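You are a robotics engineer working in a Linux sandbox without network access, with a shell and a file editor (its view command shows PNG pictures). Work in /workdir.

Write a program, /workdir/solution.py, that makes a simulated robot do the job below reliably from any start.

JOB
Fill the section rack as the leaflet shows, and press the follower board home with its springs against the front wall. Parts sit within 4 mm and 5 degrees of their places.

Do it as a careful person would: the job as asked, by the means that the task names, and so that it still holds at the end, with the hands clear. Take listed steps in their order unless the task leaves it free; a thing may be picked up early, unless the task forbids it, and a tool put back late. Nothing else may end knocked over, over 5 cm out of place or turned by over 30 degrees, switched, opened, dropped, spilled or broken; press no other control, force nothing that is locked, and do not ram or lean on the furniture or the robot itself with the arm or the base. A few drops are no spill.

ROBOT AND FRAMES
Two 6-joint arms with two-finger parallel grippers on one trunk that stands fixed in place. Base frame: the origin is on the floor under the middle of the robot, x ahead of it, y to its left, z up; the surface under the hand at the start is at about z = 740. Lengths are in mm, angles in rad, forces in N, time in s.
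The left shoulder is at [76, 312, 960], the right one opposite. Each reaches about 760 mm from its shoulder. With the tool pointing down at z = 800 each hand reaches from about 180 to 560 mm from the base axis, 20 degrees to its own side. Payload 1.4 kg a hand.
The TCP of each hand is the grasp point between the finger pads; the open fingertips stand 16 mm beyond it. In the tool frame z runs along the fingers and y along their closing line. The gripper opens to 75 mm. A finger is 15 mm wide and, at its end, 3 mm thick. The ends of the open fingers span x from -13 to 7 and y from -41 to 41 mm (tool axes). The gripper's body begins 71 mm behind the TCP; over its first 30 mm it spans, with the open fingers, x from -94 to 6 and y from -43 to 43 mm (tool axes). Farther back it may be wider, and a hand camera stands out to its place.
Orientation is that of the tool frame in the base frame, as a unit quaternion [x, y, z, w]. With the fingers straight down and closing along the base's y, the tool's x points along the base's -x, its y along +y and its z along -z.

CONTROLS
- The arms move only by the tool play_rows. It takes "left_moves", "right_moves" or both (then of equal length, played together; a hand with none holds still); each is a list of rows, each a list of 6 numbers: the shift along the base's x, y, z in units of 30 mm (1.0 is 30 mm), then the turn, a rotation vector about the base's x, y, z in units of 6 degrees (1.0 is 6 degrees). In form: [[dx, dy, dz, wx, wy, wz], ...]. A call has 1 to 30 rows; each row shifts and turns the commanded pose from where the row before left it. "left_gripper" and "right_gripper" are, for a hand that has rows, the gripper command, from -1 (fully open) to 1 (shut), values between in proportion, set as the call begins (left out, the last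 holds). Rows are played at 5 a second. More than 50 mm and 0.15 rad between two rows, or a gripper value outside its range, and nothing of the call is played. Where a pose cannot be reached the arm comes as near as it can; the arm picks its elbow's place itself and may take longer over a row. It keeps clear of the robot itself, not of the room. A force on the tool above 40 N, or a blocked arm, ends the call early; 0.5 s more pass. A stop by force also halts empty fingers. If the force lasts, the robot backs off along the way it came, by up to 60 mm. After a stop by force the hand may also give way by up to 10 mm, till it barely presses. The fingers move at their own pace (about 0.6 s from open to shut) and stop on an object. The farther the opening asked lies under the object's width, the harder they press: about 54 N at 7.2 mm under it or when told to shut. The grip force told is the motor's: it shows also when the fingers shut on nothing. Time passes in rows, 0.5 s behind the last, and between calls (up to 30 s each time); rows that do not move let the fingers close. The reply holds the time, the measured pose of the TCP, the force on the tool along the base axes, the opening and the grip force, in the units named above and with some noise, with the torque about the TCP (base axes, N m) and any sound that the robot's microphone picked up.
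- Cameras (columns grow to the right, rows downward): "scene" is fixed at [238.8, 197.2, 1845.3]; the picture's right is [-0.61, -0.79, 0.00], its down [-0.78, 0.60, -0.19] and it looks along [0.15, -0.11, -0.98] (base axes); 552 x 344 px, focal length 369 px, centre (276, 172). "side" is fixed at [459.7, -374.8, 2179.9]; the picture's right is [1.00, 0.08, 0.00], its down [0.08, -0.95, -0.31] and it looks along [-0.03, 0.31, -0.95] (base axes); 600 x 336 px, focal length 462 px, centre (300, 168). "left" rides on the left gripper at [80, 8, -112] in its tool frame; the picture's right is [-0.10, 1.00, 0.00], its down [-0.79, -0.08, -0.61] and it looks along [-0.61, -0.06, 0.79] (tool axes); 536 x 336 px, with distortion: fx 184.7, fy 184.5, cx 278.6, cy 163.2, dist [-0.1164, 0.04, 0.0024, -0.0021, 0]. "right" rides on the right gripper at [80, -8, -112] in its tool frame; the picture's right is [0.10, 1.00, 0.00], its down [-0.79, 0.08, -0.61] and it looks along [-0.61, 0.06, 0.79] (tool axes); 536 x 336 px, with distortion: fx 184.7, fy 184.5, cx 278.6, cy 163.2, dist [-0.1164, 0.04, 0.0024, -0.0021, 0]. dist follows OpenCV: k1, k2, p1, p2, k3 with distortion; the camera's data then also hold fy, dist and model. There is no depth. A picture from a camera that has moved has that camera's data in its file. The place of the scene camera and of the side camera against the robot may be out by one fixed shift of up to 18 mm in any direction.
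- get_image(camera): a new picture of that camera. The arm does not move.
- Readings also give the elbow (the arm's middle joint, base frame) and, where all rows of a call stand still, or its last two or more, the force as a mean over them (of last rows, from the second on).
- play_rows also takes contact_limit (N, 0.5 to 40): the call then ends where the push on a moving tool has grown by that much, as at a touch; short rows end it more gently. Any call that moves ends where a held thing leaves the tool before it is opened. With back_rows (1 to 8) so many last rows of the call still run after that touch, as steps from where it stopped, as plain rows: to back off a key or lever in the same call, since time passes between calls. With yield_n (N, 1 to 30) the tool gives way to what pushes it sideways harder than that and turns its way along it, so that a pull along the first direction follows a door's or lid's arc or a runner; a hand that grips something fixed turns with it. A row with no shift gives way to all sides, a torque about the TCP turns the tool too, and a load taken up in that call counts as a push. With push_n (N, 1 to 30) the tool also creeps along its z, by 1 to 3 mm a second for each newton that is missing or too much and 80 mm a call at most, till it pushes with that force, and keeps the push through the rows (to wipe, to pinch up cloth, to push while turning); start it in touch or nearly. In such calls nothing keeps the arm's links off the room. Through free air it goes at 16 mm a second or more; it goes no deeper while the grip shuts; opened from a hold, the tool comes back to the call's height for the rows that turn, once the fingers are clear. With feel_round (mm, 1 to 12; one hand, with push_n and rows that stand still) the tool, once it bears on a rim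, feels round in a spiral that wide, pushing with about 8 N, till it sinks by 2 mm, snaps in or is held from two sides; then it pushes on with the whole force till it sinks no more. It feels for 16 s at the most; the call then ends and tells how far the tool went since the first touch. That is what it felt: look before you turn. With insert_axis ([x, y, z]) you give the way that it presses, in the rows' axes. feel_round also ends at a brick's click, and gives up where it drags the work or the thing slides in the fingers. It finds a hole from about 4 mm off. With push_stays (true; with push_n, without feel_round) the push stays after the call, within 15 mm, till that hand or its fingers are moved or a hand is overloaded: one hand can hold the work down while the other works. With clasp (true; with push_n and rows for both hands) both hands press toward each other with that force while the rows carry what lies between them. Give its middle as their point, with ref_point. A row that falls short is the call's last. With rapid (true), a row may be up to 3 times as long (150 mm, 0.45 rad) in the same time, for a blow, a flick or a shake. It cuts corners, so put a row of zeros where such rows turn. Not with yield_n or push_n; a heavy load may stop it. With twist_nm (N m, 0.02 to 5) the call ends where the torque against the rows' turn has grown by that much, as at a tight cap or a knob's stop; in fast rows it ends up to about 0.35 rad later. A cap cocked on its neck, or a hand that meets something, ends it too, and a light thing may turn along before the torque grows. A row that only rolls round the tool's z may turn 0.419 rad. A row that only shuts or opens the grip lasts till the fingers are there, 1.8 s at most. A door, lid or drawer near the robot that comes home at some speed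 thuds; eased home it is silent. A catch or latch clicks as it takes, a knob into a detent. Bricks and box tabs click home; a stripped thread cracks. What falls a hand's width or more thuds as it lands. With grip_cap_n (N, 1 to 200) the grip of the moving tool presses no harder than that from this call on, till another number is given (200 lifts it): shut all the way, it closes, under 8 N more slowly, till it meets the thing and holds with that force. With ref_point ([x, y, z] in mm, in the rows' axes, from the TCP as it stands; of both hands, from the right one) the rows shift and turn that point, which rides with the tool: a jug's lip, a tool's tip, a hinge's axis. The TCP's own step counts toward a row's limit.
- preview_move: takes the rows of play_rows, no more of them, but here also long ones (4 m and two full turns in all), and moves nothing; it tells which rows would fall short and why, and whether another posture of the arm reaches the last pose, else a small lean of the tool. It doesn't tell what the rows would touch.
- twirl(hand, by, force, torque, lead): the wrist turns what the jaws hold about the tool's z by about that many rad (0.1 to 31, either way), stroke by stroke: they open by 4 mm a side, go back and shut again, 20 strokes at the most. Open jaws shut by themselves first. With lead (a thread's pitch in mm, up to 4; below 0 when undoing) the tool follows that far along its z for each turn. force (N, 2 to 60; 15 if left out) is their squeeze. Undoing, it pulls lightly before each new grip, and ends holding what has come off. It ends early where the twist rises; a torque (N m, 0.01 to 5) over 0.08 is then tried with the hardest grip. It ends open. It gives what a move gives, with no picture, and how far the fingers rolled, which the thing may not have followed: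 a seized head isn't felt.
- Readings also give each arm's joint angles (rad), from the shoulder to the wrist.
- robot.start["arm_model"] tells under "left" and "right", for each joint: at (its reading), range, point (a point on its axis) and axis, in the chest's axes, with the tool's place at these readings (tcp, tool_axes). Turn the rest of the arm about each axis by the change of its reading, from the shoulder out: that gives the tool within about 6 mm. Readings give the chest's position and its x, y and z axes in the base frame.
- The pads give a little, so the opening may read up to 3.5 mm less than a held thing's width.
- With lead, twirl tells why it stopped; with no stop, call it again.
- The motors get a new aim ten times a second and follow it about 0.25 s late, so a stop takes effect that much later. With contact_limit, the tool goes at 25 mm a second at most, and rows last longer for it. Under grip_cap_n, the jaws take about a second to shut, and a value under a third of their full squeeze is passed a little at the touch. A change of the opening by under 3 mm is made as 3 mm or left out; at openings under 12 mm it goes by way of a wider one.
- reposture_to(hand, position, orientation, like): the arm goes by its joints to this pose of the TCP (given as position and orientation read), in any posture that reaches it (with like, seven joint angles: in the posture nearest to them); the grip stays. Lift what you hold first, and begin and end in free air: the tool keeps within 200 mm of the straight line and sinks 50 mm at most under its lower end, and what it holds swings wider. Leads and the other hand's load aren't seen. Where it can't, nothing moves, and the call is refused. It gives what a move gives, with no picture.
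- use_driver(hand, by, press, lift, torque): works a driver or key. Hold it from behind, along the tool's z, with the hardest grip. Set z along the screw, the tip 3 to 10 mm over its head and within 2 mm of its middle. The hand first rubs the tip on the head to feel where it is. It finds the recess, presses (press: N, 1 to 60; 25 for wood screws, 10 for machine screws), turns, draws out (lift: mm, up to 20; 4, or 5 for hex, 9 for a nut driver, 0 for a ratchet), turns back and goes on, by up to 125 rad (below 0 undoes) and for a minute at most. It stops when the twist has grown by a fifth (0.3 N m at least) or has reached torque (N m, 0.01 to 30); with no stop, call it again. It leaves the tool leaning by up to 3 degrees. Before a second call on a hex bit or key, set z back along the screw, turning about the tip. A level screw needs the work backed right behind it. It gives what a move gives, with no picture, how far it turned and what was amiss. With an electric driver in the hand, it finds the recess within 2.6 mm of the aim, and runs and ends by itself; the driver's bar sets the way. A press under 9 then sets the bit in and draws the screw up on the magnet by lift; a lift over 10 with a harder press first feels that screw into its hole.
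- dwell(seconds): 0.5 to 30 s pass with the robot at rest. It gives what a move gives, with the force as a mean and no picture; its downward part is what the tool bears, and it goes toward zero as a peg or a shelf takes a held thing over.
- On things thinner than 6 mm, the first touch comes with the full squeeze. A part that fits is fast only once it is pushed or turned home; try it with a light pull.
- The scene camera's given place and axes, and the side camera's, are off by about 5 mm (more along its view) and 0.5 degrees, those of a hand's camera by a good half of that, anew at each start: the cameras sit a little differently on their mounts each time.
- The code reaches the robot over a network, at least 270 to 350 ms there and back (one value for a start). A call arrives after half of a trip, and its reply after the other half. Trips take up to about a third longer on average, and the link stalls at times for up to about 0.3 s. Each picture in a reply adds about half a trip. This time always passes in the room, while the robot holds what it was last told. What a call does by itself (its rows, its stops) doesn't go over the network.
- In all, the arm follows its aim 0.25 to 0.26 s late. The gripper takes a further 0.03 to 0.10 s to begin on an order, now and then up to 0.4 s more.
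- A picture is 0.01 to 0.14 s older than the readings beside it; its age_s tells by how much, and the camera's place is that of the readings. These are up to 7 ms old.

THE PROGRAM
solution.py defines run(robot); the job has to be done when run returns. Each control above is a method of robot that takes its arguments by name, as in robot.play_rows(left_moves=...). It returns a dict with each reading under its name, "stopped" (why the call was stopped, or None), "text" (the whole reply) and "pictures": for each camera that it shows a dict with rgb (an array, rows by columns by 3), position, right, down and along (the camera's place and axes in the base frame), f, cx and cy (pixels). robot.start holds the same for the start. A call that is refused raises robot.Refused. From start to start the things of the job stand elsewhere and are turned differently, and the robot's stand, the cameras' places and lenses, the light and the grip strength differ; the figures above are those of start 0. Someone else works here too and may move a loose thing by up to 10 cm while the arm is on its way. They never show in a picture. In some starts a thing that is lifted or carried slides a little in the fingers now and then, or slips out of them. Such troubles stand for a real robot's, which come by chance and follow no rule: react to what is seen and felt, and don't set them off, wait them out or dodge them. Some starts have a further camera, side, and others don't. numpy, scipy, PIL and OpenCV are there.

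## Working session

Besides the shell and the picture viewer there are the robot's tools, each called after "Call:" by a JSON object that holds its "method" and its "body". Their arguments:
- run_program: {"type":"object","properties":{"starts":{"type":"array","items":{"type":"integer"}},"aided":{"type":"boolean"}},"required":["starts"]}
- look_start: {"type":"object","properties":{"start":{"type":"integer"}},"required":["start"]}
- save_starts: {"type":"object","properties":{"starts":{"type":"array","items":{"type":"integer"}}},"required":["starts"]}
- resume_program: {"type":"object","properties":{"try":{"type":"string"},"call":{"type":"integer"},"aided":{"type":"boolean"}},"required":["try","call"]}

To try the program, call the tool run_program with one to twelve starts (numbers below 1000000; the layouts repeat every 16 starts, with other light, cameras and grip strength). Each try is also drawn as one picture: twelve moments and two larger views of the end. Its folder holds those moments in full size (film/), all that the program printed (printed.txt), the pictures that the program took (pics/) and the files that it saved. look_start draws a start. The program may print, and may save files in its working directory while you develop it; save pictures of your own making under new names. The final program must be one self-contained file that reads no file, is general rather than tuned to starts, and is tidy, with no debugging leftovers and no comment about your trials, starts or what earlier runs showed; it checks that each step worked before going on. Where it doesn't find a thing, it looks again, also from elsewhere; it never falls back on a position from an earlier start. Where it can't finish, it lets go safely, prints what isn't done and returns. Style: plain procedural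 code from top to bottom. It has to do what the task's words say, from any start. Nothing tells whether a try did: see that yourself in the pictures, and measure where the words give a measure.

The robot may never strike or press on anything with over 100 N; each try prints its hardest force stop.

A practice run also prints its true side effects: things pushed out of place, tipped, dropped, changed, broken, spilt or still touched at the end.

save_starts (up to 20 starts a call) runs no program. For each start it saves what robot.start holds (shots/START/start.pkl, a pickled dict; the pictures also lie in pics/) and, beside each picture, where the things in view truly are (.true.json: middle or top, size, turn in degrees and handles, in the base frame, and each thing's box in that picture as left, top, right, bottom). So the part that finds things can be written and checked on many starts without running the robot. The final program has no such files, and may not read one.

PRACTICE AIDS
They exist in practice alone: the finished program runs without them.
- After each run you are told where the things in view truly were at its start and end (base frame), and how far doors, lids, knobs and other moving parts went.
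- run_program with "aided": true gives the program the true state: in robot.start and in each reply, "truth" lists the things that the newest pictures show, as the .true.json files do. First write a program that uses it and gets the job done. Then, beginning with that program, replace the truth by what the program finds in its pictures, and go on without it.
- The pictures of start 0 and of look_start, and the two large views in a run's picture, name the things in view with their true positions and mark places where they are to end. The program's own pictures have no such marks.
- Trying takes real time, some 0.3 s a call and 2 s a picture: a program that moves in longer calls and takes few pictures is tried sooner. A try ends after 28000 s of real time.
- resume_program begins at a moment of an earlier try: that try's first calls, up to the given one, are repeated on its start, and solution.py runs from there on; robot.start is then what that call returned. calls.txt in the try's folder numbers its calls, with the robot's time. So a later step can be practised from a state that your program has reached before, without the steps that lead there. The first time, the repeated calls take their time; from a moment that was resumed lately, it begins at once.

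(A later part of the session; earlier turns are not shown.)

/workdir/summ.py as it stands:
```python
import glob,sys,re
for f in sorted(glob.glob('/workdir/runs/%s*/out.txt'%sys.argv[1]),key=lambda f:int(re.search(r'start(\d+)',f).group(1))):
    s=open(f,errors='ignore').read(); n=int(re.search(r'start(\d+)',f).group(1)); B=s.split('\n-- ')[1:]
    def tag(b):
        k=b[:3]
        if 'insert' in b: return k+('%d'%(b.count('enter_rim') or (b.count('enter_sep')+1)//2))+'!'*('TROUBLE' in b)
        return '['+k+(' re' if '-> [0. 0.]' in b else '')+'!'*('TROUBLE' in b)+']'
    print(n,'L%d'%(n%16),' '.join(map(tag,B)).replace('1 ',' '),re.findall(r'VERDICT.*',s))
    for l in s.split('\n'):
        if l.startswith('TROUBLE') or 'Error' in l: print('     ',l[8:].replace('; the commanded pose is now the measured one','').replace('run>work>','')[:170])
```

Call:
{"method": "run_program", "body": {"starts": [122,123,118,116,128,129,130,131,132,133,134,135], "aided": true}}

```text
start 122: the program ran to its end; ended at 1423 s after 601 calls; force stops 0; side effects: none; picture: runs/043_start122/film.png
truly, at the start (base frame, mm): section rack middle [441.0, -26.0, 798.0], turned -86.0 degrees; separator middle [475.0, 389.0, 792.0], turned 0.0 degrees; separator middle [475.0, 356.0, 792.0], turned 0.0 degrees; separator middle [475.0, 321.0, 792.0], turned 0.0 degrees; comb section middle [564.0, 188.0, 794.0], turned -90.0 degrees; comb section middle [568.0, -246.0, 794.0], turned -94.0 degrees; comb section middle [475.0, 210.0, 794.0], turned -87.0 degrees; comb section middle [492.0, -231.0, 794.0], turned -86.0 degrees; comb section middle [394.0, 215.0, 794.0], turned 87.0 degrees; comb section middle [402.0, -255.0, 794.0], turned -100.0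 degrees; comb section middle [310.0, 223.0, 794.0], turned -90.0 degrees; comb section middle [311.0, -272.0, 794.0], turned -94.0 degrees; sprung follower board middle [475.0, -354.0, 802.0], turned -180.0 degrees
truly, at the end (base frame, mm): section rack middle [347.0, 7.0, 798.0], turned -86.0 degrees; separator middle [307.0, 5.0, 800.0], turned -86.0 degrees; separator middle [358.0, 8.0, 800.0], turned -86.0 degrees; separator middle [410.0, 11.0, 800.0], turned -86.0 degrees; comb section middle [277.0, 57.0, 800.0], turned 94.0 degrees; comb section middle [286.0, -51.0, 800.0], turned -86.0 degrees; comb section middle [380.0, 65.0, 800.0], turned 94.0 degrees; comb section middle [337.0, -48.0, 800.0], turned 94.0 degrees; comb section middle [431.0, 68.0, 800.0], turned -86.0 degrees; comb section middle [388.0, -43.0, 800.0], turned 94.0 degrees; comb section middle [329.0, 60.0, 800.0], turned 94.0 degrees; comb section middle [439.0, -40.0, 800.0], turned 94.0 degrees; sprung follower board middle [245.0, 0.0, 801.0], turned -86.0 degrees
Taking a fresh look, since the rack is not where it should be.

start 123: the program ran to its end; ended at 1308 s after 547 calls; force stops 0; side effects: none; picture: runs/043_start123/film.png
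truly, at the start (base frame, mm): section rack middle [453.0, 82.0, 798.0], turned -88.0 degrees; separator middle [425.0, 489.0, 792.0], turned 0.0 degrees; separator middle [425.0, 456.0, 792.0], turned 0.0 degrees; separator middle [425.0, 421.0, 792.0], turned 0.0 degrees; comb section middle [541.0, 314.0, 794.0], turned -123.0 degrees; comb section middle [595.0, -128.0, 794.0], turned -175.0 degrees; comb section middle [442.0, 322.0, 794.0], turned -86.0 degrees; comb section middle [444.0, -163.0, 794.0], turned -58.0 degrees; comb section middle [346.0, 289.0, 794.0], turned -86.0 degrees; comb section middle [348.0, -118.0, 794.0], turned -82.0 degrees; comb section middle [245.0, 196.0, 794.0], turned -74.0 degrees; comb section middle [215.0, -8.0, 794.0], turned -90.0 degrees; sprung follower board middle [425.0, -254.0, 802.0], turned -180.0 degrees; leaflet middle [720.0, 212.0, 873.0], turned -93.0 degrees
truly, at the end (base frame, mm): section rack middle [381.0, 82.0, 798.0], turned -89.0 degrees; separator middle [393.0, 83.0, 800.0], turned -89.0 degrees; separator middle [341.0, 81.0, 800.0], turned -89.0 degrees; separator middle [444.0, 84.0, 800.0], turned -89.0 degrees; comb section middle [366.0, 137.0, 800.0], turned 91.0 degrees; comb section middle [471.0, 29.0, 800.0], turned -89.0 degrees; comb section middle [418.0, 138.0, 800.0], turned 91.0 degrees; comb section middle [419.0, 29.0, 800.0], turned 91.0 degrees; comb section middle [469.0, 138.0, 800.0], turned 91.0 degrees; comb section middle [368.0, 28.0, 800.0], turned -89.0 degrees; comb section middle [314.0, 136.0, 800.0], turned -89.0 degrees; comb section middle [317.0, 28.0, 800.0], turned -89.0 degrees; sprung follower board middle [279.0, 81.0, 801.0], turned -89.0 degrees

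start 118: the program ran to its end; ended at 1151 s after 456 calls; force stops 0; side effects: none; picture: runs/043_start118/film.png
truly, at the start (base frame, mm): section rack middle [401.0, 150.0, 798.0], turned -86.0 degrees; separator middle [425.0, 539.0, 792.0], turned 0.0 degrees; separator middle [425.0, 506.0, 792.0], turned 0.0 degrees; separator middle [425.0, 471.0, 792.0], turned 0.0 degrees; comb section middle [543.0, 362.0, 794.0], turned -117.0 degrees; comb section middle [551.0, -55.0, 794.0], turned 156.0 degrees; comb section middle [426.0, 354.0, 794.0], turned -92.0 degrees; comb section middle [433.0, -85.0, 794.0], turned -86.0 degrees; comb section middle [343.0, 356.0, 794.0], turned -84.0 degrees; comb section middle [340.0, -98.0, 794.0], turned -83.0 degrees; comb section middle [250.0, 402.0, 794.0], turned -91.0 degrees; comb section middle [246.0, -93.0, 794.0], turned -95.0 degrees; sprung follower board middle [425.0, -204.0, 802.0], turned -180.0 degrees; divider middle [305.0, -748.0, 800.0], turned 0.0 degrees; mini frame middle [480.0, -743.0, 799.0], turned 0.0 degrees
truly, at the end (base frame, mm): section rack middle [403.0, 126.0, 798.0], turned -91.0 degrees; separator middle [466.0, 125.0, 800.0], turned -91.0 degrees; separator middle [362.0, 128.0, 800.0], turned -91.0 degrees; separator middle [414.0, 127.0, 800.0], turned 89.0 degrees; comb section middle [543.0, 362.0, 794.0], turned -117.0 degrees; comb section middle [551.0, -55.0, 794.0], turned 156.0 degrees; comb section middle [442.0, 302.0, 794.0], turned -16.0 degrees; comb section middle [433.0, -85.0, 794.0], turned -86.0 degrees; comb section middle [492.0, 179.0, 800.0], turned 89.0 degrees; comb section middle [340.0, -98.0, 794.0], turned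 -83.0 degrees; comb section middle [226.0, 389.0, 794.0], turned -80.0 degrees; comb section middle [246.0, -93.0, 794.0], turned -95.0 degrees; sprung follower board middle [425.0, -204.0, 802.0], turned -180.0 degrees; divider middle [305.0, -748.0, 800.0], turned 0.0 degrees; mini frame middle [480.0, -743.0, 799.0], turned 0.0 degrees
Taking a fresh look, since a pose is out of the left arm's reach.
Taking a fresh look, since the left hand does not come to its goal.
Taking a fresh look, since the left arm stopped short: stopped in row 9 (left hand): the held thing left the tool; the commanded pose is now the measured one.
Taking a fresh look, since a pose is out of the left arm's reach.
Taking a fresh look, since a pose is out of the left arm's reach.
Not done: still to go in: section, section, section, section, section, section, section, follower.

start 116: the program ran to its end; ended at 1524 s after 645 calls; force stops 0; side effects: none; picture: runs/043_start116/film.png
truly, at the start (base frame, mm): section rack middle [440.0, 129.0, 798.0], turned -89.0 degrees; separator middle [425.0, 539.0, 792.0], turned 0.0 degrees; separator middle [425.0, 506.0, 792.0], turned 0.0 degrees; separator middle [425.0, 471.0, 792.0], turned 0.0 degrees; comb section middle [542.0, 345.0, 794.0], turned 153.0 degrees; comb section middle [539.0, -91.0, 794.0], turned -103.0 degrees; comb section middle [429.0, 326.0, 794.0], turned -104.0 degrees; comb section middle [448.0, -78.0, 794.0], turned -90.0 degrees; comb section middle [345.0, 341.0, 794.0], turned -82.0 degrees; comb section middle [349.0, -112.0, 794.0], turned 108.0 degrees; comb section middle [240.0, 387.0, 794.0], turned -97.0 degrees; comb section middle [240.0, -99.0, 794.0], turned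 -120.0 degrees; sprung follower board middle [425.0, -204.0, 802.0], turned -180.0 degrees
truly, at the end (base frame, mm): section rack middle [388.0, 127.0, 798.0], turned -90.0 degrees; separator middle [450.0, 127.0, 800.0], turned -89.0 degrees; separator middle [399.0, 126.0, 800.0], turned -90.0 degrees; separator middle [348.0, 127.0, 800.0], turned -90.0 degrees; comb section middle [373.0, 73.0, 800.0], turned 90.0 degrees; comb section middle [322.0, 181.0, 800.0], turned 90.0 degrees; comb section middle [475.0, 183.0, 800.0], turned 91.0 degrees; comb section middle [323.0, 72.0, 800.0], turned -90.0 degrees; comb section middle [476.0, 74.0, 800.0], turned 91.0 degrees; comb section middle [425.0, 74.0, 800.0], turned 91.0 degrees; comb section middle [424.0, 182.0, 800.0], turned 91.0 degrees; comb section middle [373.0, 182.0, 800.0], turned -90.0 degrees; sprung follower board middle [286.0, 126.0, 801.0], turned -90.0 degrees; divider middle [305.0, -748.0, 800.0], turned 0.0 degrees; mini frame middle [480.0, -743.0, 799.0], turned 0.0 degrees
Taking a fresh look, since a pose is out of the left arm's reach.
Taking a fresh look, since the left arm stopped short: stopped in row 10 (left hand): the held thing left the tool; the commanded pose is now the measured one.

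start 128: the program ran to its end; ended at 1654 s after 678 calls; force stops 0; side effects: none; picture: runs/043_start128/film.png
truly, at the start (base frame, mm): section rack middle [501.0, 31.0, 798.0], turned 3.0 degrees; separator middle [475.0, 439.0, 792.0], turned 0.0 degrees; separator middle [475.0, 406.0, 792.0], turned 0.0 degrees; separator middle [475.0, 371.0, 792.0], turned 0.0 degrees; comb section middle [625.0, 242.0, 794.0], turned -67.0 degrees; comb section middle [648.0, -176.0, 794.0], turned -82.0 degrees; comb section middle [508.0, 280.0, 794.0], turned -81.0 degrees; comb section middle [498.0, -173.0, 794.0], turned -80.0 degrees; comb section middle [396.0, 282.0, 794.0], turned -97.0 degrees; comb section middle [403.0, -178.0, 794.0], turned -89.0 degrees; comb section middle [299.0, 291.0, 794.0], turned -68.0 degrees; comb section middle [306.0, -75.0, 794.0], turned -100.0 degrees; sprung follower board middle [475.0, -304.0, 802.0], turned -180.0 degrees
truly, at the end (base frame, mm): section rack middle [428.0, 29.0, 798.0], turned 2.0 degrees; separator middle [429.0, -11.0, 800.0], turned 2.0 degrees; separator middle [427.0, 92.0, 800.0], turned 2.0 degrees; separator middle [428.0, 40.0, 800.0], turned 2.0 degrees; comb section middle [482.0, 16.0, 800.0], turned 1.0 degrees; comb section middle [483.0, -35.0, 800.0], turned -178.0 degrees; comb section middle [372.0, 63.0, 800.0], turned -178.0 degrees; comb section middle [375.0, -38.0, 800.0], turned -178.0 degrees; comb section middle [370.0, 115.0, 800.0], turned -178.0 degrees; comb section middle [373.0, 13.0, 800.0], turned -178.0 degrees; comb section middle [478.0, 118.0, 800.0], turned 2.0 degrees; comb section middle [480.0, 68.0, 800.0], turned 1.0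 degrees; sprung follower board middle [480.0, -304.0, 802.0], turned -180.0 degrees
Taking a fresh look, since the follower is not where it should be.
Taking a fresh look, since the follower is not where it should be.
Taking a fresh look, since the follower is not where it should be.
Taking a fresh look, since the follower is not where it should be.
Taking a fresh look, since the follower is not where it should be.
Not done: still to go in: follower.

start 129: the program ran to its end; ended at 1396 s after 585 calls; force stops 0; side effects: none; picture: runs/043_start129/film.png
truly, at the start (base frame, mm): section rack middle [486.0, 77.0, 798.0], turned -90.0 degrees; separator middle [475.0, 489.0, 792.0], turned 0.0 degrees; separator middle [475.0, 456.0, 792.0], turned 0.0 degrees; separator middle [475.0, 421.0, 792.0], turned 0.0 degrees; comb section middle [561.0, 332.0, 794.0], turned -93.0 degrees; comb section middle [580.0, -123.0, 794.0], turned -92.0 degrees; comb section middle [476.0, 335.0, 794.0], turned -82.0 degrees; comb section middle [487.0, -129.0, 794.0], turned -88.0 degrees; comb section middle [398.0, 310.0, 794.0], turned -86.0 degrees; comb section middle [402.0, -158.0, 794.0], turned -102.0 degrees; comb section middle [329.0, 268.0, 794.0], turned -91.0 degrees; comb section middle [298.0, -12.0, 794.0], turned -75.0 degrees; sprung follower board middle [475.0, -254.0, 802.0], turned -180.0 degrees; divider middle [355.0, -798.0, 800.0], turned 0.0 degrees
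truly, at the end (base frame, mm): section rack middle [374.0, 56.0, 798.0], turned -90.0 degrees; separator middle [386.0, 56.0, 800.0], turned -90.0 degrees; separator middle [334.0, 57.0, 800.0], turned -90.0 degrees; separator middle [437.0, 55.0, 800.0], turned -90.0 degrees; comb section middle [309.0, 111.0, 800.0], turned -90.0 degrees; comb section middle [309.0, 3.0, 800.0], turned -90.0 degrees; comb section middle [359.0, 111.0, 800.0], turned 90.0 degrees; comb section middle [462.0, 1.0, 800.0], turned -90.0 degrees; comb section middle [463.0, 110.0, 800.0], turned 90.0 degrees; comb section middle [412.0, 2.0, 800.0], turned -90.0 degrees; comb section middle [412.0, 110.0, 800.0], turned 90.0 degrees; comb section middle [359.0, 3.0, 800.0], turned -90.0 degrees; sprung follower board middle [272.0, 57.0, 801.0], turned -90.0 degrees

start 130: the program ran to its end; ended at 1236 s after 532 calls; force stops 0; side effects: none; picture: runs/043_start130/film.png
truly, at the start (base frame, mm): section rack middle [481.0, 37.0, 798.0], turned -99.0 degrees; separator middle [475.0, 439.0, 792.0], turned 0.0 degrees; separator middle [475.0, 406.0, 792.0], turned 0.0 degrees; separator middle [475.0, 371.0, 792.0], turned 0.0 degrees; comb section middle [603.0, 273.0, 794.0], turned -66.0 degrees; comb section middle [621.0, -177.0, 794.0], turned -118.0 degrees; comb section middle [497.0, 266.0, 794.0], turned -93.0 degrees; comb section middle [517.0, -205.0, 794.0], turned -86.0 degrees; comb section middle [397.0, 265.0, 794.0], turned -80.0 degrees; comb section middle [443.0, -215.0, 794.0], turned -95.0 degrees; comb section middle [306.0, 277.0, 794.0], turned -79.0 degrees; comb section middle [303.0, -189.0, 794.0], turned -70.0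 degrees; sprung follower board middle [475.0, -304.0, 802.0], turned -180.0 degrees
truly, at the end (base frame, mm): section rack middle [389.0, 18.0, 798.0], turned -99.0 degrees; separator middle [349.0, 25.0, 800.0], turned -99.0 degrees; separator middle [400.0, 17.0, 800.0], turned -99.0 degrees; separator middle [451.0, 8.0, 800.0], turned -99.0 degrees; comb section middle [332.0, 82.0, 800.0], turned -99.0 degrees; comb section middle [315.0, -25.0, 800.0], turned -99.0 degrees; comb section middle [382.0, 75.0, 800.0], turned 81.0 degrees; comb section middle [418.0, -42.0, 800.0], turned 81.0 degrees; comb section middle [433.0, 67.0, 800.0], turned 81.0 degrees; comb section middle [367.0, -34.0, 800.0], turned 81.0 degrees; comb section middle [484.0, 59.0, 800.0], turned 81.0 degrees; comb section middle [468.0, -49.0, 800.0], turned 81.0 degrees; sprung follower board middle [288.0, 34.0, 801.0], turned -98.0 degrees

start 131: the program ran to its end; ended at 2820 s after 1181 calls; force stops 0; side effects: none; picture: runs/043_start131/film.png
truly, at the start (base frame, mm): section rack middle [448.0, -11.0, 798.0], turned -81.0 degrees; separator middle [425.0, 389.0, 792.0], turned 0.0 degrees; separator middle [425.0, 356.0, 792.0], turned 0.0 degrees; separator middle [425.0, 321.0, 792.0], turned 0.0 degrees; comb section middle [570.0, 219.0, 794.0], turned -69.0 degrees; comb section middle [578.0, -240.0, 794.0], turned -91.0 degrees; comb section middle [429.0, 204.0, 794.0], turned -81.0 degrees; comb section middle [455.0, -238.0, 794.0], turned -77.0 degrees; comb section middle [352.0, 227.0, 794.0], turned -92.0 degrees; comb section middle [353.0, -228.0, 794.0], turned -86.0 degrees; comb section middle [237.0, 223.0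, 794.0], turned -80.0 degrees; comb section middle [254.0, -197.0, 794.0], turned 176.0 degrees; sprung follower board middle [425.0, -354.0, 802.0], turned -180.0 degrees
truly, at the end (base frame, mm): section rack middle [375.0, -14.0, 798.0], turned -81.0 degrees; separator middle [438.0, -5.0, 800.0], turned -81.0 degrees; separator middle [336.0, -21.0, 800.0], turned -81.0 degrees; separator middle [387.0, -13.0, 800.0], turned -81.0 degrees; comb section middle [302.0, 30.0, 800.0], turned -81.0 degrees; comb section middle [370.0, -69.0, 800.0], turned -81.0 degrees; comb section middle [455.0, 54.0, 800.0], turned -81.0 degrees; comb section middle [471.0, -54.0, 800.0], turned 99.0 degrees; comb section middle [403.0, 46.0, 800.0], turned 100.0 degrees; comb section middle [319.0, -77.0, 800.0], turned 99.0 degrees; comb section middle [352.0, 37.0, 800.0], turned -81.0 degrees; comb section middle [420.0, -62.0, 800.0], turned 99.0 degrees; sprung follower board middle [275.0, -30.0, 801.0], turned -81.0 degrees
Taking a fresh look, since the right arm stopped short: stopped in row 6 (right hand): the held thing left the tool; the commanded pose is now the measured one.
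Taking a fresh look, since the right arm stopped short: stopped in row 6 (right hand): the held thing left the tool; the commanded pose is now the measured one.
Taking a fresh look, since the left arm stopped short: stopped in row 6 (left hand): the held thing left the tool; the commanded pose is now the measured one.
Taking a fresh look, since the section does not go in.
Taking a fresh look, since the right arm stopped short: stopped in row 6 (right hand): the held thing left the tool; the commanded pose is now the measured one.
Taking a fresh look, since the right arm stopped short: stopped in row 12 (right hand): the held thing left the tool; the commanded pose is now the measured one.

start 132: the program ran to its end; ended at 1735 s after 698 calls; force stops 0; side effects: none; picture: runs/043_start132/film.png
truly, at the start (base frame, mm): section rack middle [440.0, 129.0, 798.0], turned -89.0 degrees; separator middle [425.0, 539.0, 792.0], turned 0.0 degrees; separator middle [425.0, 506.0, 792.0], turned 0.0 degrees; separator middle [425.0, 471.0, 792.0], turned 0.0 degrees; comb section middle [542.0, 344.0, 794.0], turned 153.0 degrees; comb section middle [539.0, -92.0, 794.0], turned -103.0 degrees; comb section middle [429.0, 326.0, 794.0], turned -104.0 degrees; comb section middle [448.0, -79.0, 794.0], turned -90.0 degrees; comb section middle [346.0, 341.0, 794.0], turned -82.0 degrees; comb section middle [349.0, -112.0, 794.0], turned 108.0 degrees; comb section middle [240.0, 387.0, 794.0], turned -97.0 degrees; comb section middle [240.0, -99.0, 794.0], turned -120.0 degrees; sprung follower board middle [425.0, -204.0, 802.0], turned -180.0 degrees
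truly, at the end (base frame, mm): section rack middle [386.0, 128.0, 798.0], turned -89.0 degrees; separator middle [396.0, 127.0, 800.0], turned -89.0 degrees; separator middle [345.0, 127.0, 800.0], turned -89.0 degrees; separator middle [449.0, 128.0, 800.0], turned -89.0 degrees; comb section middle [371.0, 74.0, 800.0], turned 91.0 degrees; comb section middle [464.0, -52.0, 794.0], turned -68.0 degrees; comb section middle [473.0, 185.0, 800.0], turned 92.0 degrees; comb section middle [319.0, 72.0, 800.0], turned -89.0 degrees; comb section middle [475.0, 76.0, 800.0], turned 91.0 degrees; comb section middle [423.0, 75.0, 800.0], turned 91.0 degrees; comb section middle [421.0, 184.0, 800.0], turned 91.0 degrees; comb section middle [370.0, 183.0, 800.0], turned -89.0 degrees; sprung follower board middle [425.0, -204.0, 802.0], turned -180.0 degrees; divider middle [305.0, -748.0, 800.0], turned 0.0 degrees; mini frame middle [480.0, -743.0, 799.0], turned 0.0 degrees
Taking a fresh look, since the right arm stopped short: stopped in row 29 (right hand): the held thing left the tool; the commanded pose is now the measured one.
Taking a fresh look, since the section is not where it should be.
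Taking a fresh look, since the left hand does not come to its goal.
Taking a fresh look, since the section is not where it should be.
Taking a fresh look, since the section is not where it should be.
Not done: still to go in: section, follower.

start 133: the program ran to its end; ended at 1470 s after 653 calls; force stops 0; side effects: none; picture: runs/043_start133/film.png
truly, at the start (base frame, mm): section rack middle [360.0, 40.0, 798.0], turned -90.0 degrees; separator middle [375.0, 439.0, 792.0], turned 0.0 degrees; separator middle [375.0, 406.0, 792.0], turned 0.0 degrees; separator middle [375.0, 371.0, 792.0], turned 0.0 degrees; comb section middle [463.0, 286.0, 794.0], turned -93.0 degrees; comb section middle [491.0, -180.0, 794.0], turned 84.0 degrees; comb section middle [379.0, 270.0, 794.0], turned -76.0 degrees; comb section middle [394.0, -193.0, 794.0], turned -81.0 degrees; comb section middle [292.0, 239.0, 794.0], turned -96.0 degrees; comb section middle [305.0, -166.0, 794.0], turned -90.0 degrees; comb section middle [195.0, 262.0, 794.0], turned -81.0 degrees; comb section middle [231.0, -137.0, 796.0], turned -39.0 degrees; sprung follower board middle [375.0, -304.0, 802.0], turned 180.0 degrees; leaflet middle [641.0, 161.0, 873.0], turned -98.0 degrees
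truly, at the end (base frame, mm): section rack middle [360.0, 40.0, 798.0], turned -90.0 degrees; separator middle [320.0, 39.0, 800.0], turned -90.0 degrees; separator middle [371.0, 40.0, 800.0], turned -90.0 degrees; separator middle [423.0, 41.0, 800.0], turned -90.0 degrees; comb section middle [346.0, 95.0, 800.0], turned 90.0 degrees; comb section middle [397.0, -13.0, 800.0], turned 90.0 degrees; comb section middle [397.0, 95.0, 800.0], turned 90.0 degrees; comb section middle [448.0, -14.0, 800.0], turned -90.0 degrees; comb section middle [448.0, 95.0, 800.0], turned 90.0 degrees; comb section middle [294.0, -15.0, 800.0], turned -90.0 degrees; comb section middle [294.0, 93.0, 800.0], turned 91.0 degrees; comb section middle [346.0, -13.0, 800.0], turned -90.0 degrees; sprung follower board middle [258.0, 40.0, 801.0], turned -90.0 degrees; leaflet middle [641.0, 161.0, 873.0], turned -98.0 degrees

start 134: the program ran to its end; ended at 1484 s after 623 calls; force stops 0; side effects: none; picture: runs/043_start134/film.png
truly, at the start (base frame, mm): section rack middle [401.0, 150.0, 798.0], turned -86.0 degrees; separator middle [425.0, 539.0, 792.0], turned 0.0 degrees; separator middle [425.0, 506.0, 792.0], turned 0.0 degrees; separator middle [425.0, 471.0, 792.0], turned 0.0 degrees; comb section middle [543.0, 362.0, 794.0], turned -117.0 degrees; comb section middle [551.0, -55.0, 794.0], turned 156.0 degrees; comb section middle [426.0, 354.0, 794.0], turned -92.0 degrees; comb section middle [433.0, -85.0, 794.0], turned -86.0 degrees; comb section middle [343.0, 356.0, 794.0], turned -84.0 degrees; comb section middle [340.0, -98.0, 794.0], turned -83.0 degrees; comb section middle [250.0, 402.0, 794.0], turned -91.0 degrees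; comb section middle [246.0, -93.0, 794.0], turned -95.0 degrees; sprung follower board middle [425.0, -204.0, 802.0], turned -180.0 degrees
truly, at the end (base frame, mm): section rack middle [402.0, 150.0, 798.0], turned -86.0 degrees; separator middle [464.0, 154.0, 800.0], turned -86.0 degrees; separator middle [361.0, 147.0, 800.0], turned -86.0 degrees; separator middle [413.0, 150.0, 800.0], turned 94.0 degrees; comb section middle [442.0, 99.0, 800.0], turned 94.0 degrees; comb section middle [333.0, 201.0, 800.0], turned 94.0 degrees; comb section middle [493.0, 101.0, 800.0], turned 94.0 degrees; comb section middle [338.0, 92.0, 800.0], turned -87.0 degrees; comb section middle [486.0, 210.0, 800.0], turned 94.0 degrees; comb section middle [390.0, 96.0, 800.0], turned -86.0 degrees; comb section middle [435.0, 207.0, 800.0], turned 94.0 degrees; comb section middle [384.0, 204.0, 800.0], turned -86.0 degrees; sprung follower board middle [300.0, 144.0, 801.0], turned -86.0 degrees; divider middle [305.0, -748.0, 800.0], turned 0.0 degrees; mini frame middle [480.0, -743.0, 799.0], turned 0.0 degrees
Taking a fresh look, since a pose is out of the left arm's reach.

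start 135: the program ran to its end; ended at 1437 s after 608 calls; force stops 0; side effects: none; picture: runs/043_start135/film.png
truly, at the start (base frame, mm): section rack middle [451.0, 54.0, 798.0], turned -93.0 degrees; separator middle [425.0, 439.0, 792.0], turned 0.0 degrees; separator middle [425.0, 406.0, 792.0], turned 0.0 degrees; separator middle [425.0, 371.0, 792.0], turned 0.0 degrees; comb section middle [500.0, 265.0, 794.0], turned -90.0 degrees; comb section middle [576.0, -165.0, 794.0], turned -76.0 degrees; comb section middle [433.0, 280.0, 794.0], turned -91.0 degrees; comb section middle [442.0, -201.0, 794.0], turned -73.0 degrees; comb section middle [342.0, 266.0, 794.0], turned -85.0 degrees; comb section middle [347.0, -158.0, 794.0], turned -84.0 degrees; comb section middle [233.0, 233.0, 794.0], turned -76.0 degrees; comb section middle [232.0, -74.0, 794.0], turned -86.0 degrees; sprung follower board middle [425.0, -304.0, 802.0], turned -180.0 degrees
truly, at the end (base frame, mm): section rack middle [416.0, 53.0, 798.0], turned -94.0 degrees; separator middle [376.0, 55.0, 800.0], turned -94.0 degrees; separator middle [427.0, 51.0, 800.0], turned 86.0 degrees; separator middle [478.0, 48.0, 800.0], turned -94.0 degrees; comb section middle [405.0, 109.0, 800.0], turned 86.0 degrees; comb section middle [346.0, 3.0, 800.0], turned -94.0 degrees; comb section middle [456.0, 105.0, 800.0], turned 86.0 degrees; comb section middle [450.0, -4.0, 800.0], turned 86.0 degrees; comb section middle [507.0, 102.0, 800.0], turned 86.0 degrees; comb section middle [500.0, -7.0, 800.0], turned -94.0 degrees; comb section middle [354.0, 112.0, 800.0], turned 86.0 degrees; comb section middle [398.0, -1.0, 800.0], turned -94.0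 degrees; sprung follower board middle [314.0, 59.0, 801.0], turned -94.0 degrees
```

```bash
cd /workdir; python3 summ.py 043; cut -c1-230 runs/043_start118/out.txt | sed -n 1,200p | grep -v "^STATE" | tail -n +8 | head -120
```

```text
116 L4 [rac] sep sep sep sec sec0! sec sec sec sec sec sec [sec] sec fol1 ['VERDICT [2. 0. 1.] [0, 1, 0, 2, 1, 1, 1, 1, 0, 0, 1, 1]']
      a pose is out of the left arm's reach in fill_rack>insert>travel
      the left arm stopped short: stopped in row 10 (left hand): the held thing left the tool in clear_hands>park>travel>follow>play
118 L6 sep sep sep sec sec0! sec0! sec0! ['VERDICT [354.2   0.   89. ] [1, 1, 1, 0, 109, 51, 120, 103, 150, 154, 171, 354]']
      a pose is out of the left arm's reach in fill_rack>insert>travel
      the left hand does not come to its goal in put_back>set_down>settle
      the left arm stopped short: stopped in row 9 (left hand): the held thing left the tool in put_back>set_down>settle>go_through>follow>play
      a pose is out of the left arm's reach in fill_rack>insert>travel
      a pose is out of the left arm's reach in fill_rack>insert>travel
122 L10 [rac] [rac] sep1! sep3 sep sec sec sec sec sec sec sec sec fol1 ['VERDICT [1.7 0.  0. ] [1, 0, 1, 1, 1, 1, 2, 0, 1, 1, 1, 1]']
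      the rack is not where it should be in fill_rack>insert>look
123 L11 [sec] [rac] sep sep sep sec sec sec sec sec sec sec sec fol1 ['VERDICT [1.7 0.  0. ] [1, 1, 0, 1, 1, 2, 1, 1, 1, 1, 2, 1]']
128 L0 [sec] [rac] sep sep sep sec sec2 sec sec sec sec sec [sec re] [sec] sec [fol!] ['VERDICT [236.1   0.    2. ] [1, 0, 1, 1, 2, 1, 1, 1, 1, 1, 2, 236]']
      the follower is not where it should be in fill_rack>fetch>pick_up>lift>look
      the follower is not where it should be in fill_rack>fetch>hand_over>look
      the follower is not where it should be in fill_rack>fetch>hand_over>look
      the follower is not where it should be in fill_rack>fetch>hand_over>look
      the follower is not where it should be in fill_rack>fetch>hand_over>look
129 L1 [sec] [rac] sep sep sep2 sec sec sec sec sec sec sec sec fol1 ['VERDICT [1.5 0.  0. ] [1, 1, 1, 1, 1, 1, 1, 1, 1, 1, 2, 1]']
130 L2 [rac] sep sep sep sec sec sec sec sec sec sec sec fol1 ['VERDICT [1.4 0.  1. ] [0, 1, 1, 1, 1, 1, 1, 1, 1, 1, 1, 1]']
131 L3 [rac] sep sep sep [sec!] sec0! sec [sec!] sec sec6 [sec!] sec sec2 sec sec sec [lyi!] [lyi] sec fol1 ['VERDICT [1.6 0.  1. ] [2, 1, 1, 2, 1, 1, 0, 0, 1, 1, 1, 1]']
      the right arm stopped short: stopped in row 6 (right hand): the held thing left the tool in fill_rack>fetch>pick_up>lift>go_through>follow>play
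      the right arm stopped short: stopped in row 6 (right hand): the held thing left the tool in fill_rack>insert>travel>follow>play
      the left arm stopped short: stopped in row 6 (left hand): the held thing left the tool in fill_rack>fetch>pick_up>lift>go_through>follow>play
      the right arm stopped short: stopped in row 6 (right hand): the held thing left the tool in fill_rack>fetch>pick_up>lift>go_through>follow>play
      the right arm stopped short: stopped in row 12 (right hand): the held thing left the tool in fill_rack>fetch>pick_up>move>set_down>follow>play
132 L4 [rac] sep sep sep sec sec2 sec sec sec sec sec [sec!] [sec!] [sec!] [sec!] [sec!] ['VERDICT [359.1   0.   89. ] [1, 2, 1, 1, 1, 1, 1, 1, 1, 51, 2, 359]']
      the right arm stopped short: stopped in row 29 (right hand): the held thing left the tool in fill_rack>fetch>pick_up>move>set_down>travel>follow>play
      the section is not where it should be in fill_rack>fetch>pick_up>grab>look
      the left hand does not come to its goal in fill_rack>fetch>pick_up>grab>settle
      the section is not where it should be in fill_rack>fetch>pick_up>grab>look
      the section is not where it should be in fill_rack>fetch>pick_up>grab>look
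133 L5 sep sep sep4 sec sec sec sec sec sec3 sec [sec re] [sec re] [sec] sec fol1 ['VERDICT [1.5 0.  1. ] [1, 0, 1, 1, 0, 1, 1, 1, 1, 1, 1, 1]']
134 L6 sep sep sep sec sec0! sec sec2 sec sec sec sec [sec re] sec fol1 ['VERDICT [2.3 0.  1. ] [0, 1, 1, 0, 1, 0, 1, 1, 2, 1, 2, 2]']
      a pose is out of the left arm's reach in fill_rack>insert>travel
135 L7 [rac] sep sep sep3 sec4 sec sec sec sec sec sec sec fol1 ['VERDICT [1.5 0.  0. ] [1, 1, 1, 1, 0, 1, 1, 1, 1, 0, 1, 2]']
    3 insert    84/63 c [  6.5  61.2 190. ] z 136.9..155.4 rot [-0.  -4.7 -0.5] T [  8.2  60.6 190. ] tilt 4 foot 138 R 401 150 -86
    4 line_up   85/76 c [ -1.   62.2 171.7] z 119.2..136.4 rot [ 0.6 -4.4 -0.1] T [ -0.7  61.2 172. ] tilt 4 foot 120 R 401 150 -86
      lined     c [ -1.7  62.5 171.8] z 119.3..136.5 rot [ 0.6 -4.4 -0. ] q3 70
    5 enter_sep 85/73 c [ -1.6  62.8 158.1] z 106.1..122.3 rot [-0.8 -4.1 -0.1] T [ -0.7  62.2 158. ] tilt 4 foot 108 R 401 150 -86
      lined     c [ -1.4  63.4 159.4] z 110.1..120.9 rot [-0.1 -2.7  0.1] q3 69
    6 enter_sep 86/74 c [ -1.2  63.6 147.8] z 99.8..107.9 rot [-1.2 -2.1  0.2] T [ -1.6  63.3 148. ] tilt 2 foot 101 R 401 150 -86
      let go c [-0.3 62.8 59.6] z 15.4..15.7 rot [ 0.2 -0.1 -0.1] open 12
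    7 seat_part 84/71 c [-0.  62.2 61.2] z 17.0..17.4 rot [-0.  -0.1 -0.1] T [-0.7 62.2 60. ] tilt 0 foot 16 R 401 150 -86
-- separator 11 at [434. 474.] left cost 0.0 G [ 0.   0.  82.5] [180.   0. 180.] -> [ 0. 11.] 180 t 324.0
    8 grab      61 c [-317.8   46.8   51.8] z 7.8..8.0 rot [-2.3 -2.2 87. ] T [-318.5   46.3   52. ] tilt 1 foot 8 R 401 150 -86
      grip 1.0
    9 lift      97 c [-319.5   48.    78.2] z 33.3..35.3 rot [-1.5 -2.1 86.5] T [-319.5   47.4   78. ] tilt 2 foot 33 R 401 150 -86
   10 insert    81/67 c [ -0.9  10.7 185.4] z 137.1..145.6 rot [-0.2 -2.2 -0.2] T [ -0.3  10.  184. ] tilt 3 foot 134 R 401 150 -86
   11 line_up   80/82 c [ -2.3  11.9 170.4] z 116.1..137.2 rot [ 0.4 -5.4  0. ] T [ -1.2  11.1 171. ] tilt 5 foot 117 R 401 150 -86
      lined     c [ -1.6  11.3 172.2] z 120.3..136.3 rot [ 1.2 -4.  -0.1] q3 87
   12 enter_sep 81/85 c [ -1.   11.1 159.2] z 107.8..122.8 rot [-0.3 -3.8 -0.1] T [ -1.3  10.1 160. ] tilt 3 foot 109 R 401 150 -86
      lined     c [ -2.   11.9 159.9] z 111.0..120.8 rot [ 0.4 -2.5  0. ] q3 87
   13 enter_sep 81/77 c [ -1.5  11.8 146.7] z 99.9..105.6 rot [-1.2 -1.5  0.1] T [ -1.2  11.1 147. ] tilt 2 foot 100 R 401 150 -86
      let go c [ 0.1 11.5 59.4] z 15.2..15.5 rot [ 0.3 -0.1 -0.1] open 12
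   14 seat_part 79/79 c [-0.  11.2 60.6] z 16.4..16.7 rot [-0.1 -0.1 -0.1] T [ 0.7 10.  60. ] tilt 0 foot 16 R 401 150 -86
-- separator 12 at [428. 510.] left cost 0.0 G [ 0.   0.  82.5] [180.   0. 180.] -> [  0. -40.] 0 t 417.3
   15 grab      78 c [-354.    44.2   51.8] z 7.7..7.9 rot [-1.2 -1.2 86.3] T [-353.5   48.8   52. ] tilt 1 foot 8 R 401 150 -86
      grip 1.0
   16 lift      94 c [-355.4   45.5   75.7] z 31.0..32.5 rot [-1.1 -1.6 86.3] T [-353.3   50.8   76. ] tilt 2 foot 31 R 401 150 -86
   17 insert    81/68 c [  1.6 -40.3 183.1] z 129.8..148.8 rot [-0.2 -4.8 -0.3] T [  1.1 -41.2 183. ] tilt 4 foot 131 R 401 150 -86
   18 line_up   82/80 c [ -3.1 -39.4 171.1] z 118.9..135.6 rot [ 0.7 -4.2  0.1] T [ -2.8 -39.9 172. ] tilt 4 foot 120 R 401 150 -86
      lined     c [ -1.7 -39.8 171.9] z 118.7..137.5 rot [ 0.6 -4.7 -0. ] q3 88
   19 enter_sep 83/81 c [ -0.9 -40.6 161.8] z 111.1..124.7 rot [-0.5 -3.4 -0.1] T [ -1.9 -41.  163. ] tilt 3 foot 112 R 401 150 -86
      lined     c [ -1.4 -39.3 159.7] z 109.8..121.8 rot [-0.4 -3.  -0.1] q3 88
   20 enter_sep 82/78 c [ -2.  -39.4 146.5] z 97.5..107.7 rot [-2.  -2.6 -0.1] T [ -2.7 -38.9 147. ] tilt 3 foot 99 R 401 150 -86
      let go c [  0.3 -40.6  60.1] z 15.9..16.3 rot [-0.1 -0.1 -0.1] open 12
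   21 seat_part 79/73 c [ -0.2 -40.8  61.2] z 16.8..17.6 rot [ 0.  -0.2 -0. ] T [ -0.9 -41.   60. ] tilt 0 foot 16 R 401 150 -86
-- section 1 at [350. 358.] left cost 0.7 G [ -1.6  -0.5 112.6] [  -1.3  -14.9 -174.8] -> [-54.  88.] 0 t 500.1
   22 grab      86 c [-209.5  -45.    53.9] z -0.2..-0.1 rot [ 0.1 -0.1  2.3] T [-209.5  -43.5   54. ] tilt 0 foot 0 R 401 150 -86
      grip 37.1
   23 lift      86 c [-210.1  -41.5   80.6] z 26.1..27.1 rot [ 0.7 -0.2  2.2] T [-209.3  -40.5   81. ] tilt 0 foot 27 R 401 150 -86
   24 insert    81/67 c [-56.9  90.1 191.4] z 132.0..143.4 rot [ 0.  -6.1 -0.1] T [-55.8  91.1 193. ] tilt 7 foot 132 R 401 150 -86
   25 line_up   83/70 c [-53.7  86.9 179. ] z 120.3..130.1 rot [ 0.8 -4.9  0. ] T [-54.1  87.  180. ] tilt 5 foot 121 R 401 150 -86
      lined     c [-54.6  87.1 178.8] z 120.5..129.5 rot [ 0.9 -4.3 -0.1] q3 70
   26 enter_rim 84/70 c [-53.3  87.1 162.9] z 106.7..111.2 rot [ 0.8 -2.   0. ] T [-55.1  87.1 164. ] tilt 2 foot 109 R 401 150 -86
   27 enter_sec 83/59 c [-51.9  86.5 141.1] z 86.4..87.8 rot [ 0.5 -0.5 -0.5] T [-53.1  86.9 142. ] tilt 2 foot 87 R 401 150 -86
      let go c [-52.3  87.7  70.2] z 15.8..16.7 rot [ 0.1 -0.4 -0.1] open 43
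   28 seat_part 80/83 c [-53.9  89.2  58.4] z 3.9..4.9 rot [ 0.5 -0.3 -0. ] T [-53.9  89.   60. ] tilt 0 foot 6 R 401 150 -86
-- section 2 at [434. 356.] left cost 1.3 G [ -2.7  -0.5 112.2] [  -2.3  -24.9 -174.5] -> [54. 88.] 0 t 603.2
   29 grab      73 c [-202.2   38.3   53.8] z -0.2..-0.1 rot [ 0.1  0.  -5.3] T [-201.8   39.2   54. ] tilt 0 foot 0 R 401 150 -86
      grip 37.1
   30 lift      72 c [-215.5   45.5   76.8] z 10.3..38.9 rot [ 2.  14.7 -5.5] T [-200.3   45.1   84. ] tilt 1 foot 29 R 401 150 -86
TROUBLE a pose is out of the left arm's reach in run>work>fill_rack>insert>travel
PRINT Taking a fresh look, since a pose is out of the left arm's reach.
stock 9 views rac(409,151,-87) sec(-19,9,-1) sec(348,-96,98) sec(441,-84,95) sec(254,-92,85) sec(550,364,63) sec(257,404,89) sec(559,-53,157) fol(433,-209,180)
   l dq [ 0.2  0.1 -0.1 -3.   1.2  1.9] sag [ 0.7 -0.1  0.2] base [-5.8  1.5 -0.3  0.  -0.  -0. ] mount [1.6 2.3 4.9] [0.3 0.  0.2]
   r dq [ 0.4  0.9  0.2 -0.8 -0.1  2.5] sag [ 0.4  0.2 -0.1] base [ 5.2 -2.1  1.1 -0.  -0.   0. ] mount [ 0.1  1.1 -6. ] [0.1 0.  0. ]
   31 set_down  77 c [-201.6   34.4  189.8] z 133.5..138.4 rot [ 4.2  0.6 -5. ] T [-190.1   34.3  199. ] tilt 14 foot 132 R 401 150 -86
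   32 set_down  66 c [-209.3   24.3   61.2] z 5.9..8.7 rot [-3.   0.3 -4.4] T [-193.    21.5   72. ] tilt 24 foot -1 R 401 150 -86
TROUBLE the left hand does not come to its goal in run>work>put_back>set_down>settle
PRINT Taking a fresh look, since the left hand does not come to its goal.
stock 9 views rac(408,149,-87) sec(-25,8,-1) sec(348,-96,98) sec(441,-84,95) sec(254,-92,85) sec(550,364,63) sec(257,404,89) sec(559,-53,157) fol(433,-209,180)
   l dq [ 0.2  0.1 -0.1 -3.   1.1  1.9] sag [ 0.7 -0.1  0.2] base [-5.8  1.5 -0.   0.  -0.  -0. ] mount [1.6 2.1 5. ] [0.3 0.  0.2]
   r dq [ 0.4  0.9  0.2 -0.8 -0.1  2.5] sag [ 0.4  0.2 -0.1] base [ 5.2 -2.1  1.2 -0.  -0.   0. ] mount [ 0.1  1.1 -6. ] [0.1 0.  0. ]
   33 set_down  75 c [-199.    34.7  186.2] z 130.6..134.0 rot [ 3.2  0.2 -6.2] T [-183.8   28.7  196. ] tilt 20 foot 127 R 401 149 -87
   34 set_down  74 c [-210.6   36.3  126.6] z 71.4..73.8 rot [ 2.5  0.1 -5.1] T [-192.7   29.1  137. ] tilt 31 foot 63 R 401 149 -87
  !! play_rows stopped in row 9 (left hand): the held thing left the tool; the commanded pose is now the measured one ["left joints allow a turn about the tool's z of: [0.349, -3.84]", 'stopped in row 9 (left hand): the held thing
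TROUBLE the left arm stopped short: stopped in row 9 (left hand): the held thing left the tool; the commanded pose is now the measured one in run>work>put_back>set_down>settle>go_through>follow>play
PRINT Taking a fresh look, since the left arm stopped short: stopped in row 9 (left hand): the held thing left the tool; the commanded pose is now the measured one.
stock 18 views rac(409,132,-91) sec(348,-96,98) sec(441,-84,95) sec(254,-92,85) sec(257,404,89) sec(550,364,63) sec(559,-53,157) fol(433,-209,-180) lyi(710,184,59)
   l dq [ 0.1  0.1 -0.1 -3.1  1.1  1.9] sag [ 0.7 -0.1  0.2] base [-6.   1.4  0.3  0.  -0.  -0. ] mount [1.6 2.1 5. ] [0.3 0.  0.2]
   r dq [ 0.4  0.9  0.3 -0.9 -0.2  2.4] sag [ 0.4  0.3 -0.1] base [ 5.2 -2.3  1.4 -0.  -0.   0. ] mount [ 0.2  1.3 -5.9] [0.1 0.  0. ]
   35 seat_part 77/87 c [-54.2  89.1  58.6] z 3.9..5.2 rot [ 0.5 -0.5 -1.3] T [-54.5  88.1  60. ] tilt 0 foot 6 R 403 126 -91
-- section 8 at [257. 404.] left cost 1.9 G [ -3.2  -0.5 111.9] [  -2.9  -29.9 -174.2] -> [54. 88.] 0 t 940.2
   36 grab      80 c [-273.8 -158.5   53.3] z -0.8..-0.6 rot [-0.  -0.1 -0.3] T [-273.3 -157.8   54. ] tilt 0 foot 0 R 403 126 -91
      grip 37.8
   37 lift      77 c [-290.5 -156.    74.8] z 6.4..41.0 rot [ 0.2 18.6 -2.4] T [-272.3 -154.8   82. ] tilt 2 foot 27 R 403 126 -91
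TROUBLE a pose is out of the left arm's reach in run>work>fill_rack>insert>travel
PRINT Taking a fresh look, since a pose is out of the left arm's reach.
stock 9 views rac(410,126,-91) sec(348,-96,98) sec(441,-84,95) sec(254,-92,85) sec(-25,11,0) sec(550,364,63) sec(559,-53,157) fol(433,-209,-180) lyi(710,184,59)
   l dq [ 0.1  0.1 -0.1 -3.1  1.1  1.8] sag [0.7 0.1 0.2] base [-6.1  1.4  0.3  0.  -0.  -0. ] mount [1.5 2.1 5.1] [0.3 0.  0.2]
   r dq [ 0.4  0.9  0.2 -0.9 -0.2  2.4] sag [ 0.4  0.3 -0.2] base [ 5.2 -2.2  1.3 -0.  -0.   0. ] mount [ 0.2  1.2 -5.8] [0.1 0.  0. ]
   38 set_down  76 c [-270.5 -163.3  185. ] z 130.3..131.8 rot [-1.4 -0.2 -1.2] T [-255.2 -160.5  197. ] tilt 18 foot 129 R 403 126 -91
   39 set_down  77 c [-265.3 -160.2   62.7] z 7.3..10.2 rot [ 0.6 -1.2  0.3] T [-251.3 -155.4   75. ] tilt 20 foot 5 R 403 126 -91
      let go c [-273.3 -166.7   55.9] z 0.7..3.2 rot [-2.7 -0.1 -0.3] open 55
   40 set_down  89 c [-235.8 -166.7   53.3] z -0.8..-0.6 rot [ 0.1 -0.   1.1] T [-236.2 -165.1   54. ] tilt 0 foot 0 R 403 126 -91
   41 seat_part 77/88 c [-53.6  88.3  59.3] z 4.6..5.9 rot [ 0.4 -0.5 -2.3] T [-54.5  88.1  60. ] tilt 0 foot 6 R 403 126 -91
-- section 8 at [248. 368.] left cost 1.9 G [  3.2   0.5 111.9] [ 177.1  -29.9 -174.2] -> [54. 88.] 180 t 1079.5
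   42 grab      70 c [-236.6 -164.8   53.4] z -0.7..-0.6 rot [ 0.1 -0.   0.8] T [-236.2 -165.1   54. ] tilt 0 foot 0 R 403 126 -91
      grip 37.8
   43 lift      72 c [-220.7 -160.8   64.2] z -3.8..29.2 rot [  0.8 -17.4  -1.7] T [-240.2 -162.2   80. ] tilt 1 foot 25 R 403 126 -91
TROUBLE a pose is out of the left arm's reach in run>work>fill_rack>insert>travel
PRINT Taking a fresh look, since a pose is out of the left arm's reach.
   44 set_down  62 c [-233.4 -170.4  185.4] z 130.2..132.6 rot [-0.9 -0.9  1.6] T [-248.1 -170.4  206. ] tilt 17 foot 138 R 403 126 -91
   45 set_down  66 c [-236.8 -168.4   63.1] z 8.9..9.3 rot [-0.1  0.2  0.5] T [-250.1 -168.4   84. ] tilt 18 foot 15 R 403 126 -91
      let go c [-227.7 -176.6   49.4] z -8.8..-0.1 rot [-3.8 -2.9  1. ] open 55
   46 set_down  84 c [-260.2 -181.5   53.3] z -0.8..-0.7 rot [ 0.1 -0.1 10.8] T [-259.9 -181.6   54. ] tilt 0 foot 0 R 403 126 -91
PRINT Not done: still to go in: section, section, section, section, section, section, section, follower.
VERDICT [354.2   0.   89. ] [1, 1, 1, 0, 109, 51, 120, 103, 150, 154, 171, 354]
```

```bash
cd /workdir && cat t51.py t52.py; python3 - <<'EOF'
import cv2,numpy as np
ims=[cv2.imread('/workdir/runs/043_start118/ov_%03d.jpg'%n) for n in (30,31,37)]+[cv2.imread('/workdir/runs/043_start128/ov_%03d.jpg'%n) for n in (1,)]
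cv2.imwrite('/workdir/v/a.png',np.vstack([np.hstack([i[:672,200:900] for i in ims[:2]]),np.hstack([i[:672,200:900] for i in ims[2:]])]))
EOF
```

```text
from core import *
import re
from multiprocessing import Pool
def job(a):
    run,n,old,who=a
    W,views,wanted=look_of(run,n); t0=time.process_time()
    estimate(W,views,wanted,who=='insert'); t=wanted[-1]
    m=re.search(r'T \[(.*?)\] tilt (\d+)',truth_rel(W,t)); T=np.array(m.group(1).split()+[m.group(2)],float)
    M=in_rack(W,t); c=np.r_[apply(M,[[0,0,HEIGHT[t['kind']]/2]])[0],np.degrees(np.arccos(M[2,2]))]
    return run,n,t['kind'],old-T,c-T,t['seen'][1],time.process_time()-t0
jobs=[]
for f in sorted(glob.glob('/workdir/runs/%s/out.txt'%sys.argv[2])):
    for b in open(f).read().split('\n-- ')[1:]:
        for m in re.finditer(r'(\d+) (insert|line_up|enter_...) .*? c \[(.*?)\].*?rot \[(.*?)\]',b):
            if b[:3] in sys.argv[1]: jobs.append((f.split('/')[-2],int(m.group(1)),np.r_[np.array(m.group(3).split(),float),np.hypot(*np.array(m.group(4).split(),float)[:2])],m.group(2)))
jobs=jobs[::int(sys.argv[3])]
with Pool(os.cpu_count()) as p: R=p.map(job,jobs)
for r in R:
    if np.abs(r[4]).max()>2.8: print(r[0],r[1],r[2],r[3].round(1),r[4].round(1),'%.2f %.1fs'%r[5:])
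print(len(R),'rms old',np.sqrt(np.mean([r[3]**2 for r in R],0)),'new',np.sqrt(np.mean([r[4]**2 for r in R],0)),'share',np.percentile([r[5] for r in R],[0,10,50]),'time',np.mean([r[6] for r in R]))
from core import *
ims=[]
for a in sys.argv[1:]:
    run,n=a.split(':'); W,views,wanted=look_of(run,int(n)); estimate(W,views,wanted,True); t=wanted[-1]
    print(a,t['seen'],est_rel(W,t),truth_rel(W,t))
    row=[]
    for v in views:
        uv=project(v,apply(inverse(eye_of(W,v))@pose_of(W,t),[[0,0,44]]))[0][0]
        x0=int(np.clip(uv[0]-80,0,536-160)); y0=int(np.clip(uv[1]-80,0,336-160))
        row.append(overlay(W,v,3)[y0*3:y0*3+480,x0*3:x0*3+480])
        if v['hand']!=t['hand']: row.append(overlay(dict(W,things=[]),v,3)[y0*3:y0*3+480,x0*3:x0*3+480])
    ims.append(np.hstack(row))
cv2.imwrite('v/a.png',np.vstack(ims))
```

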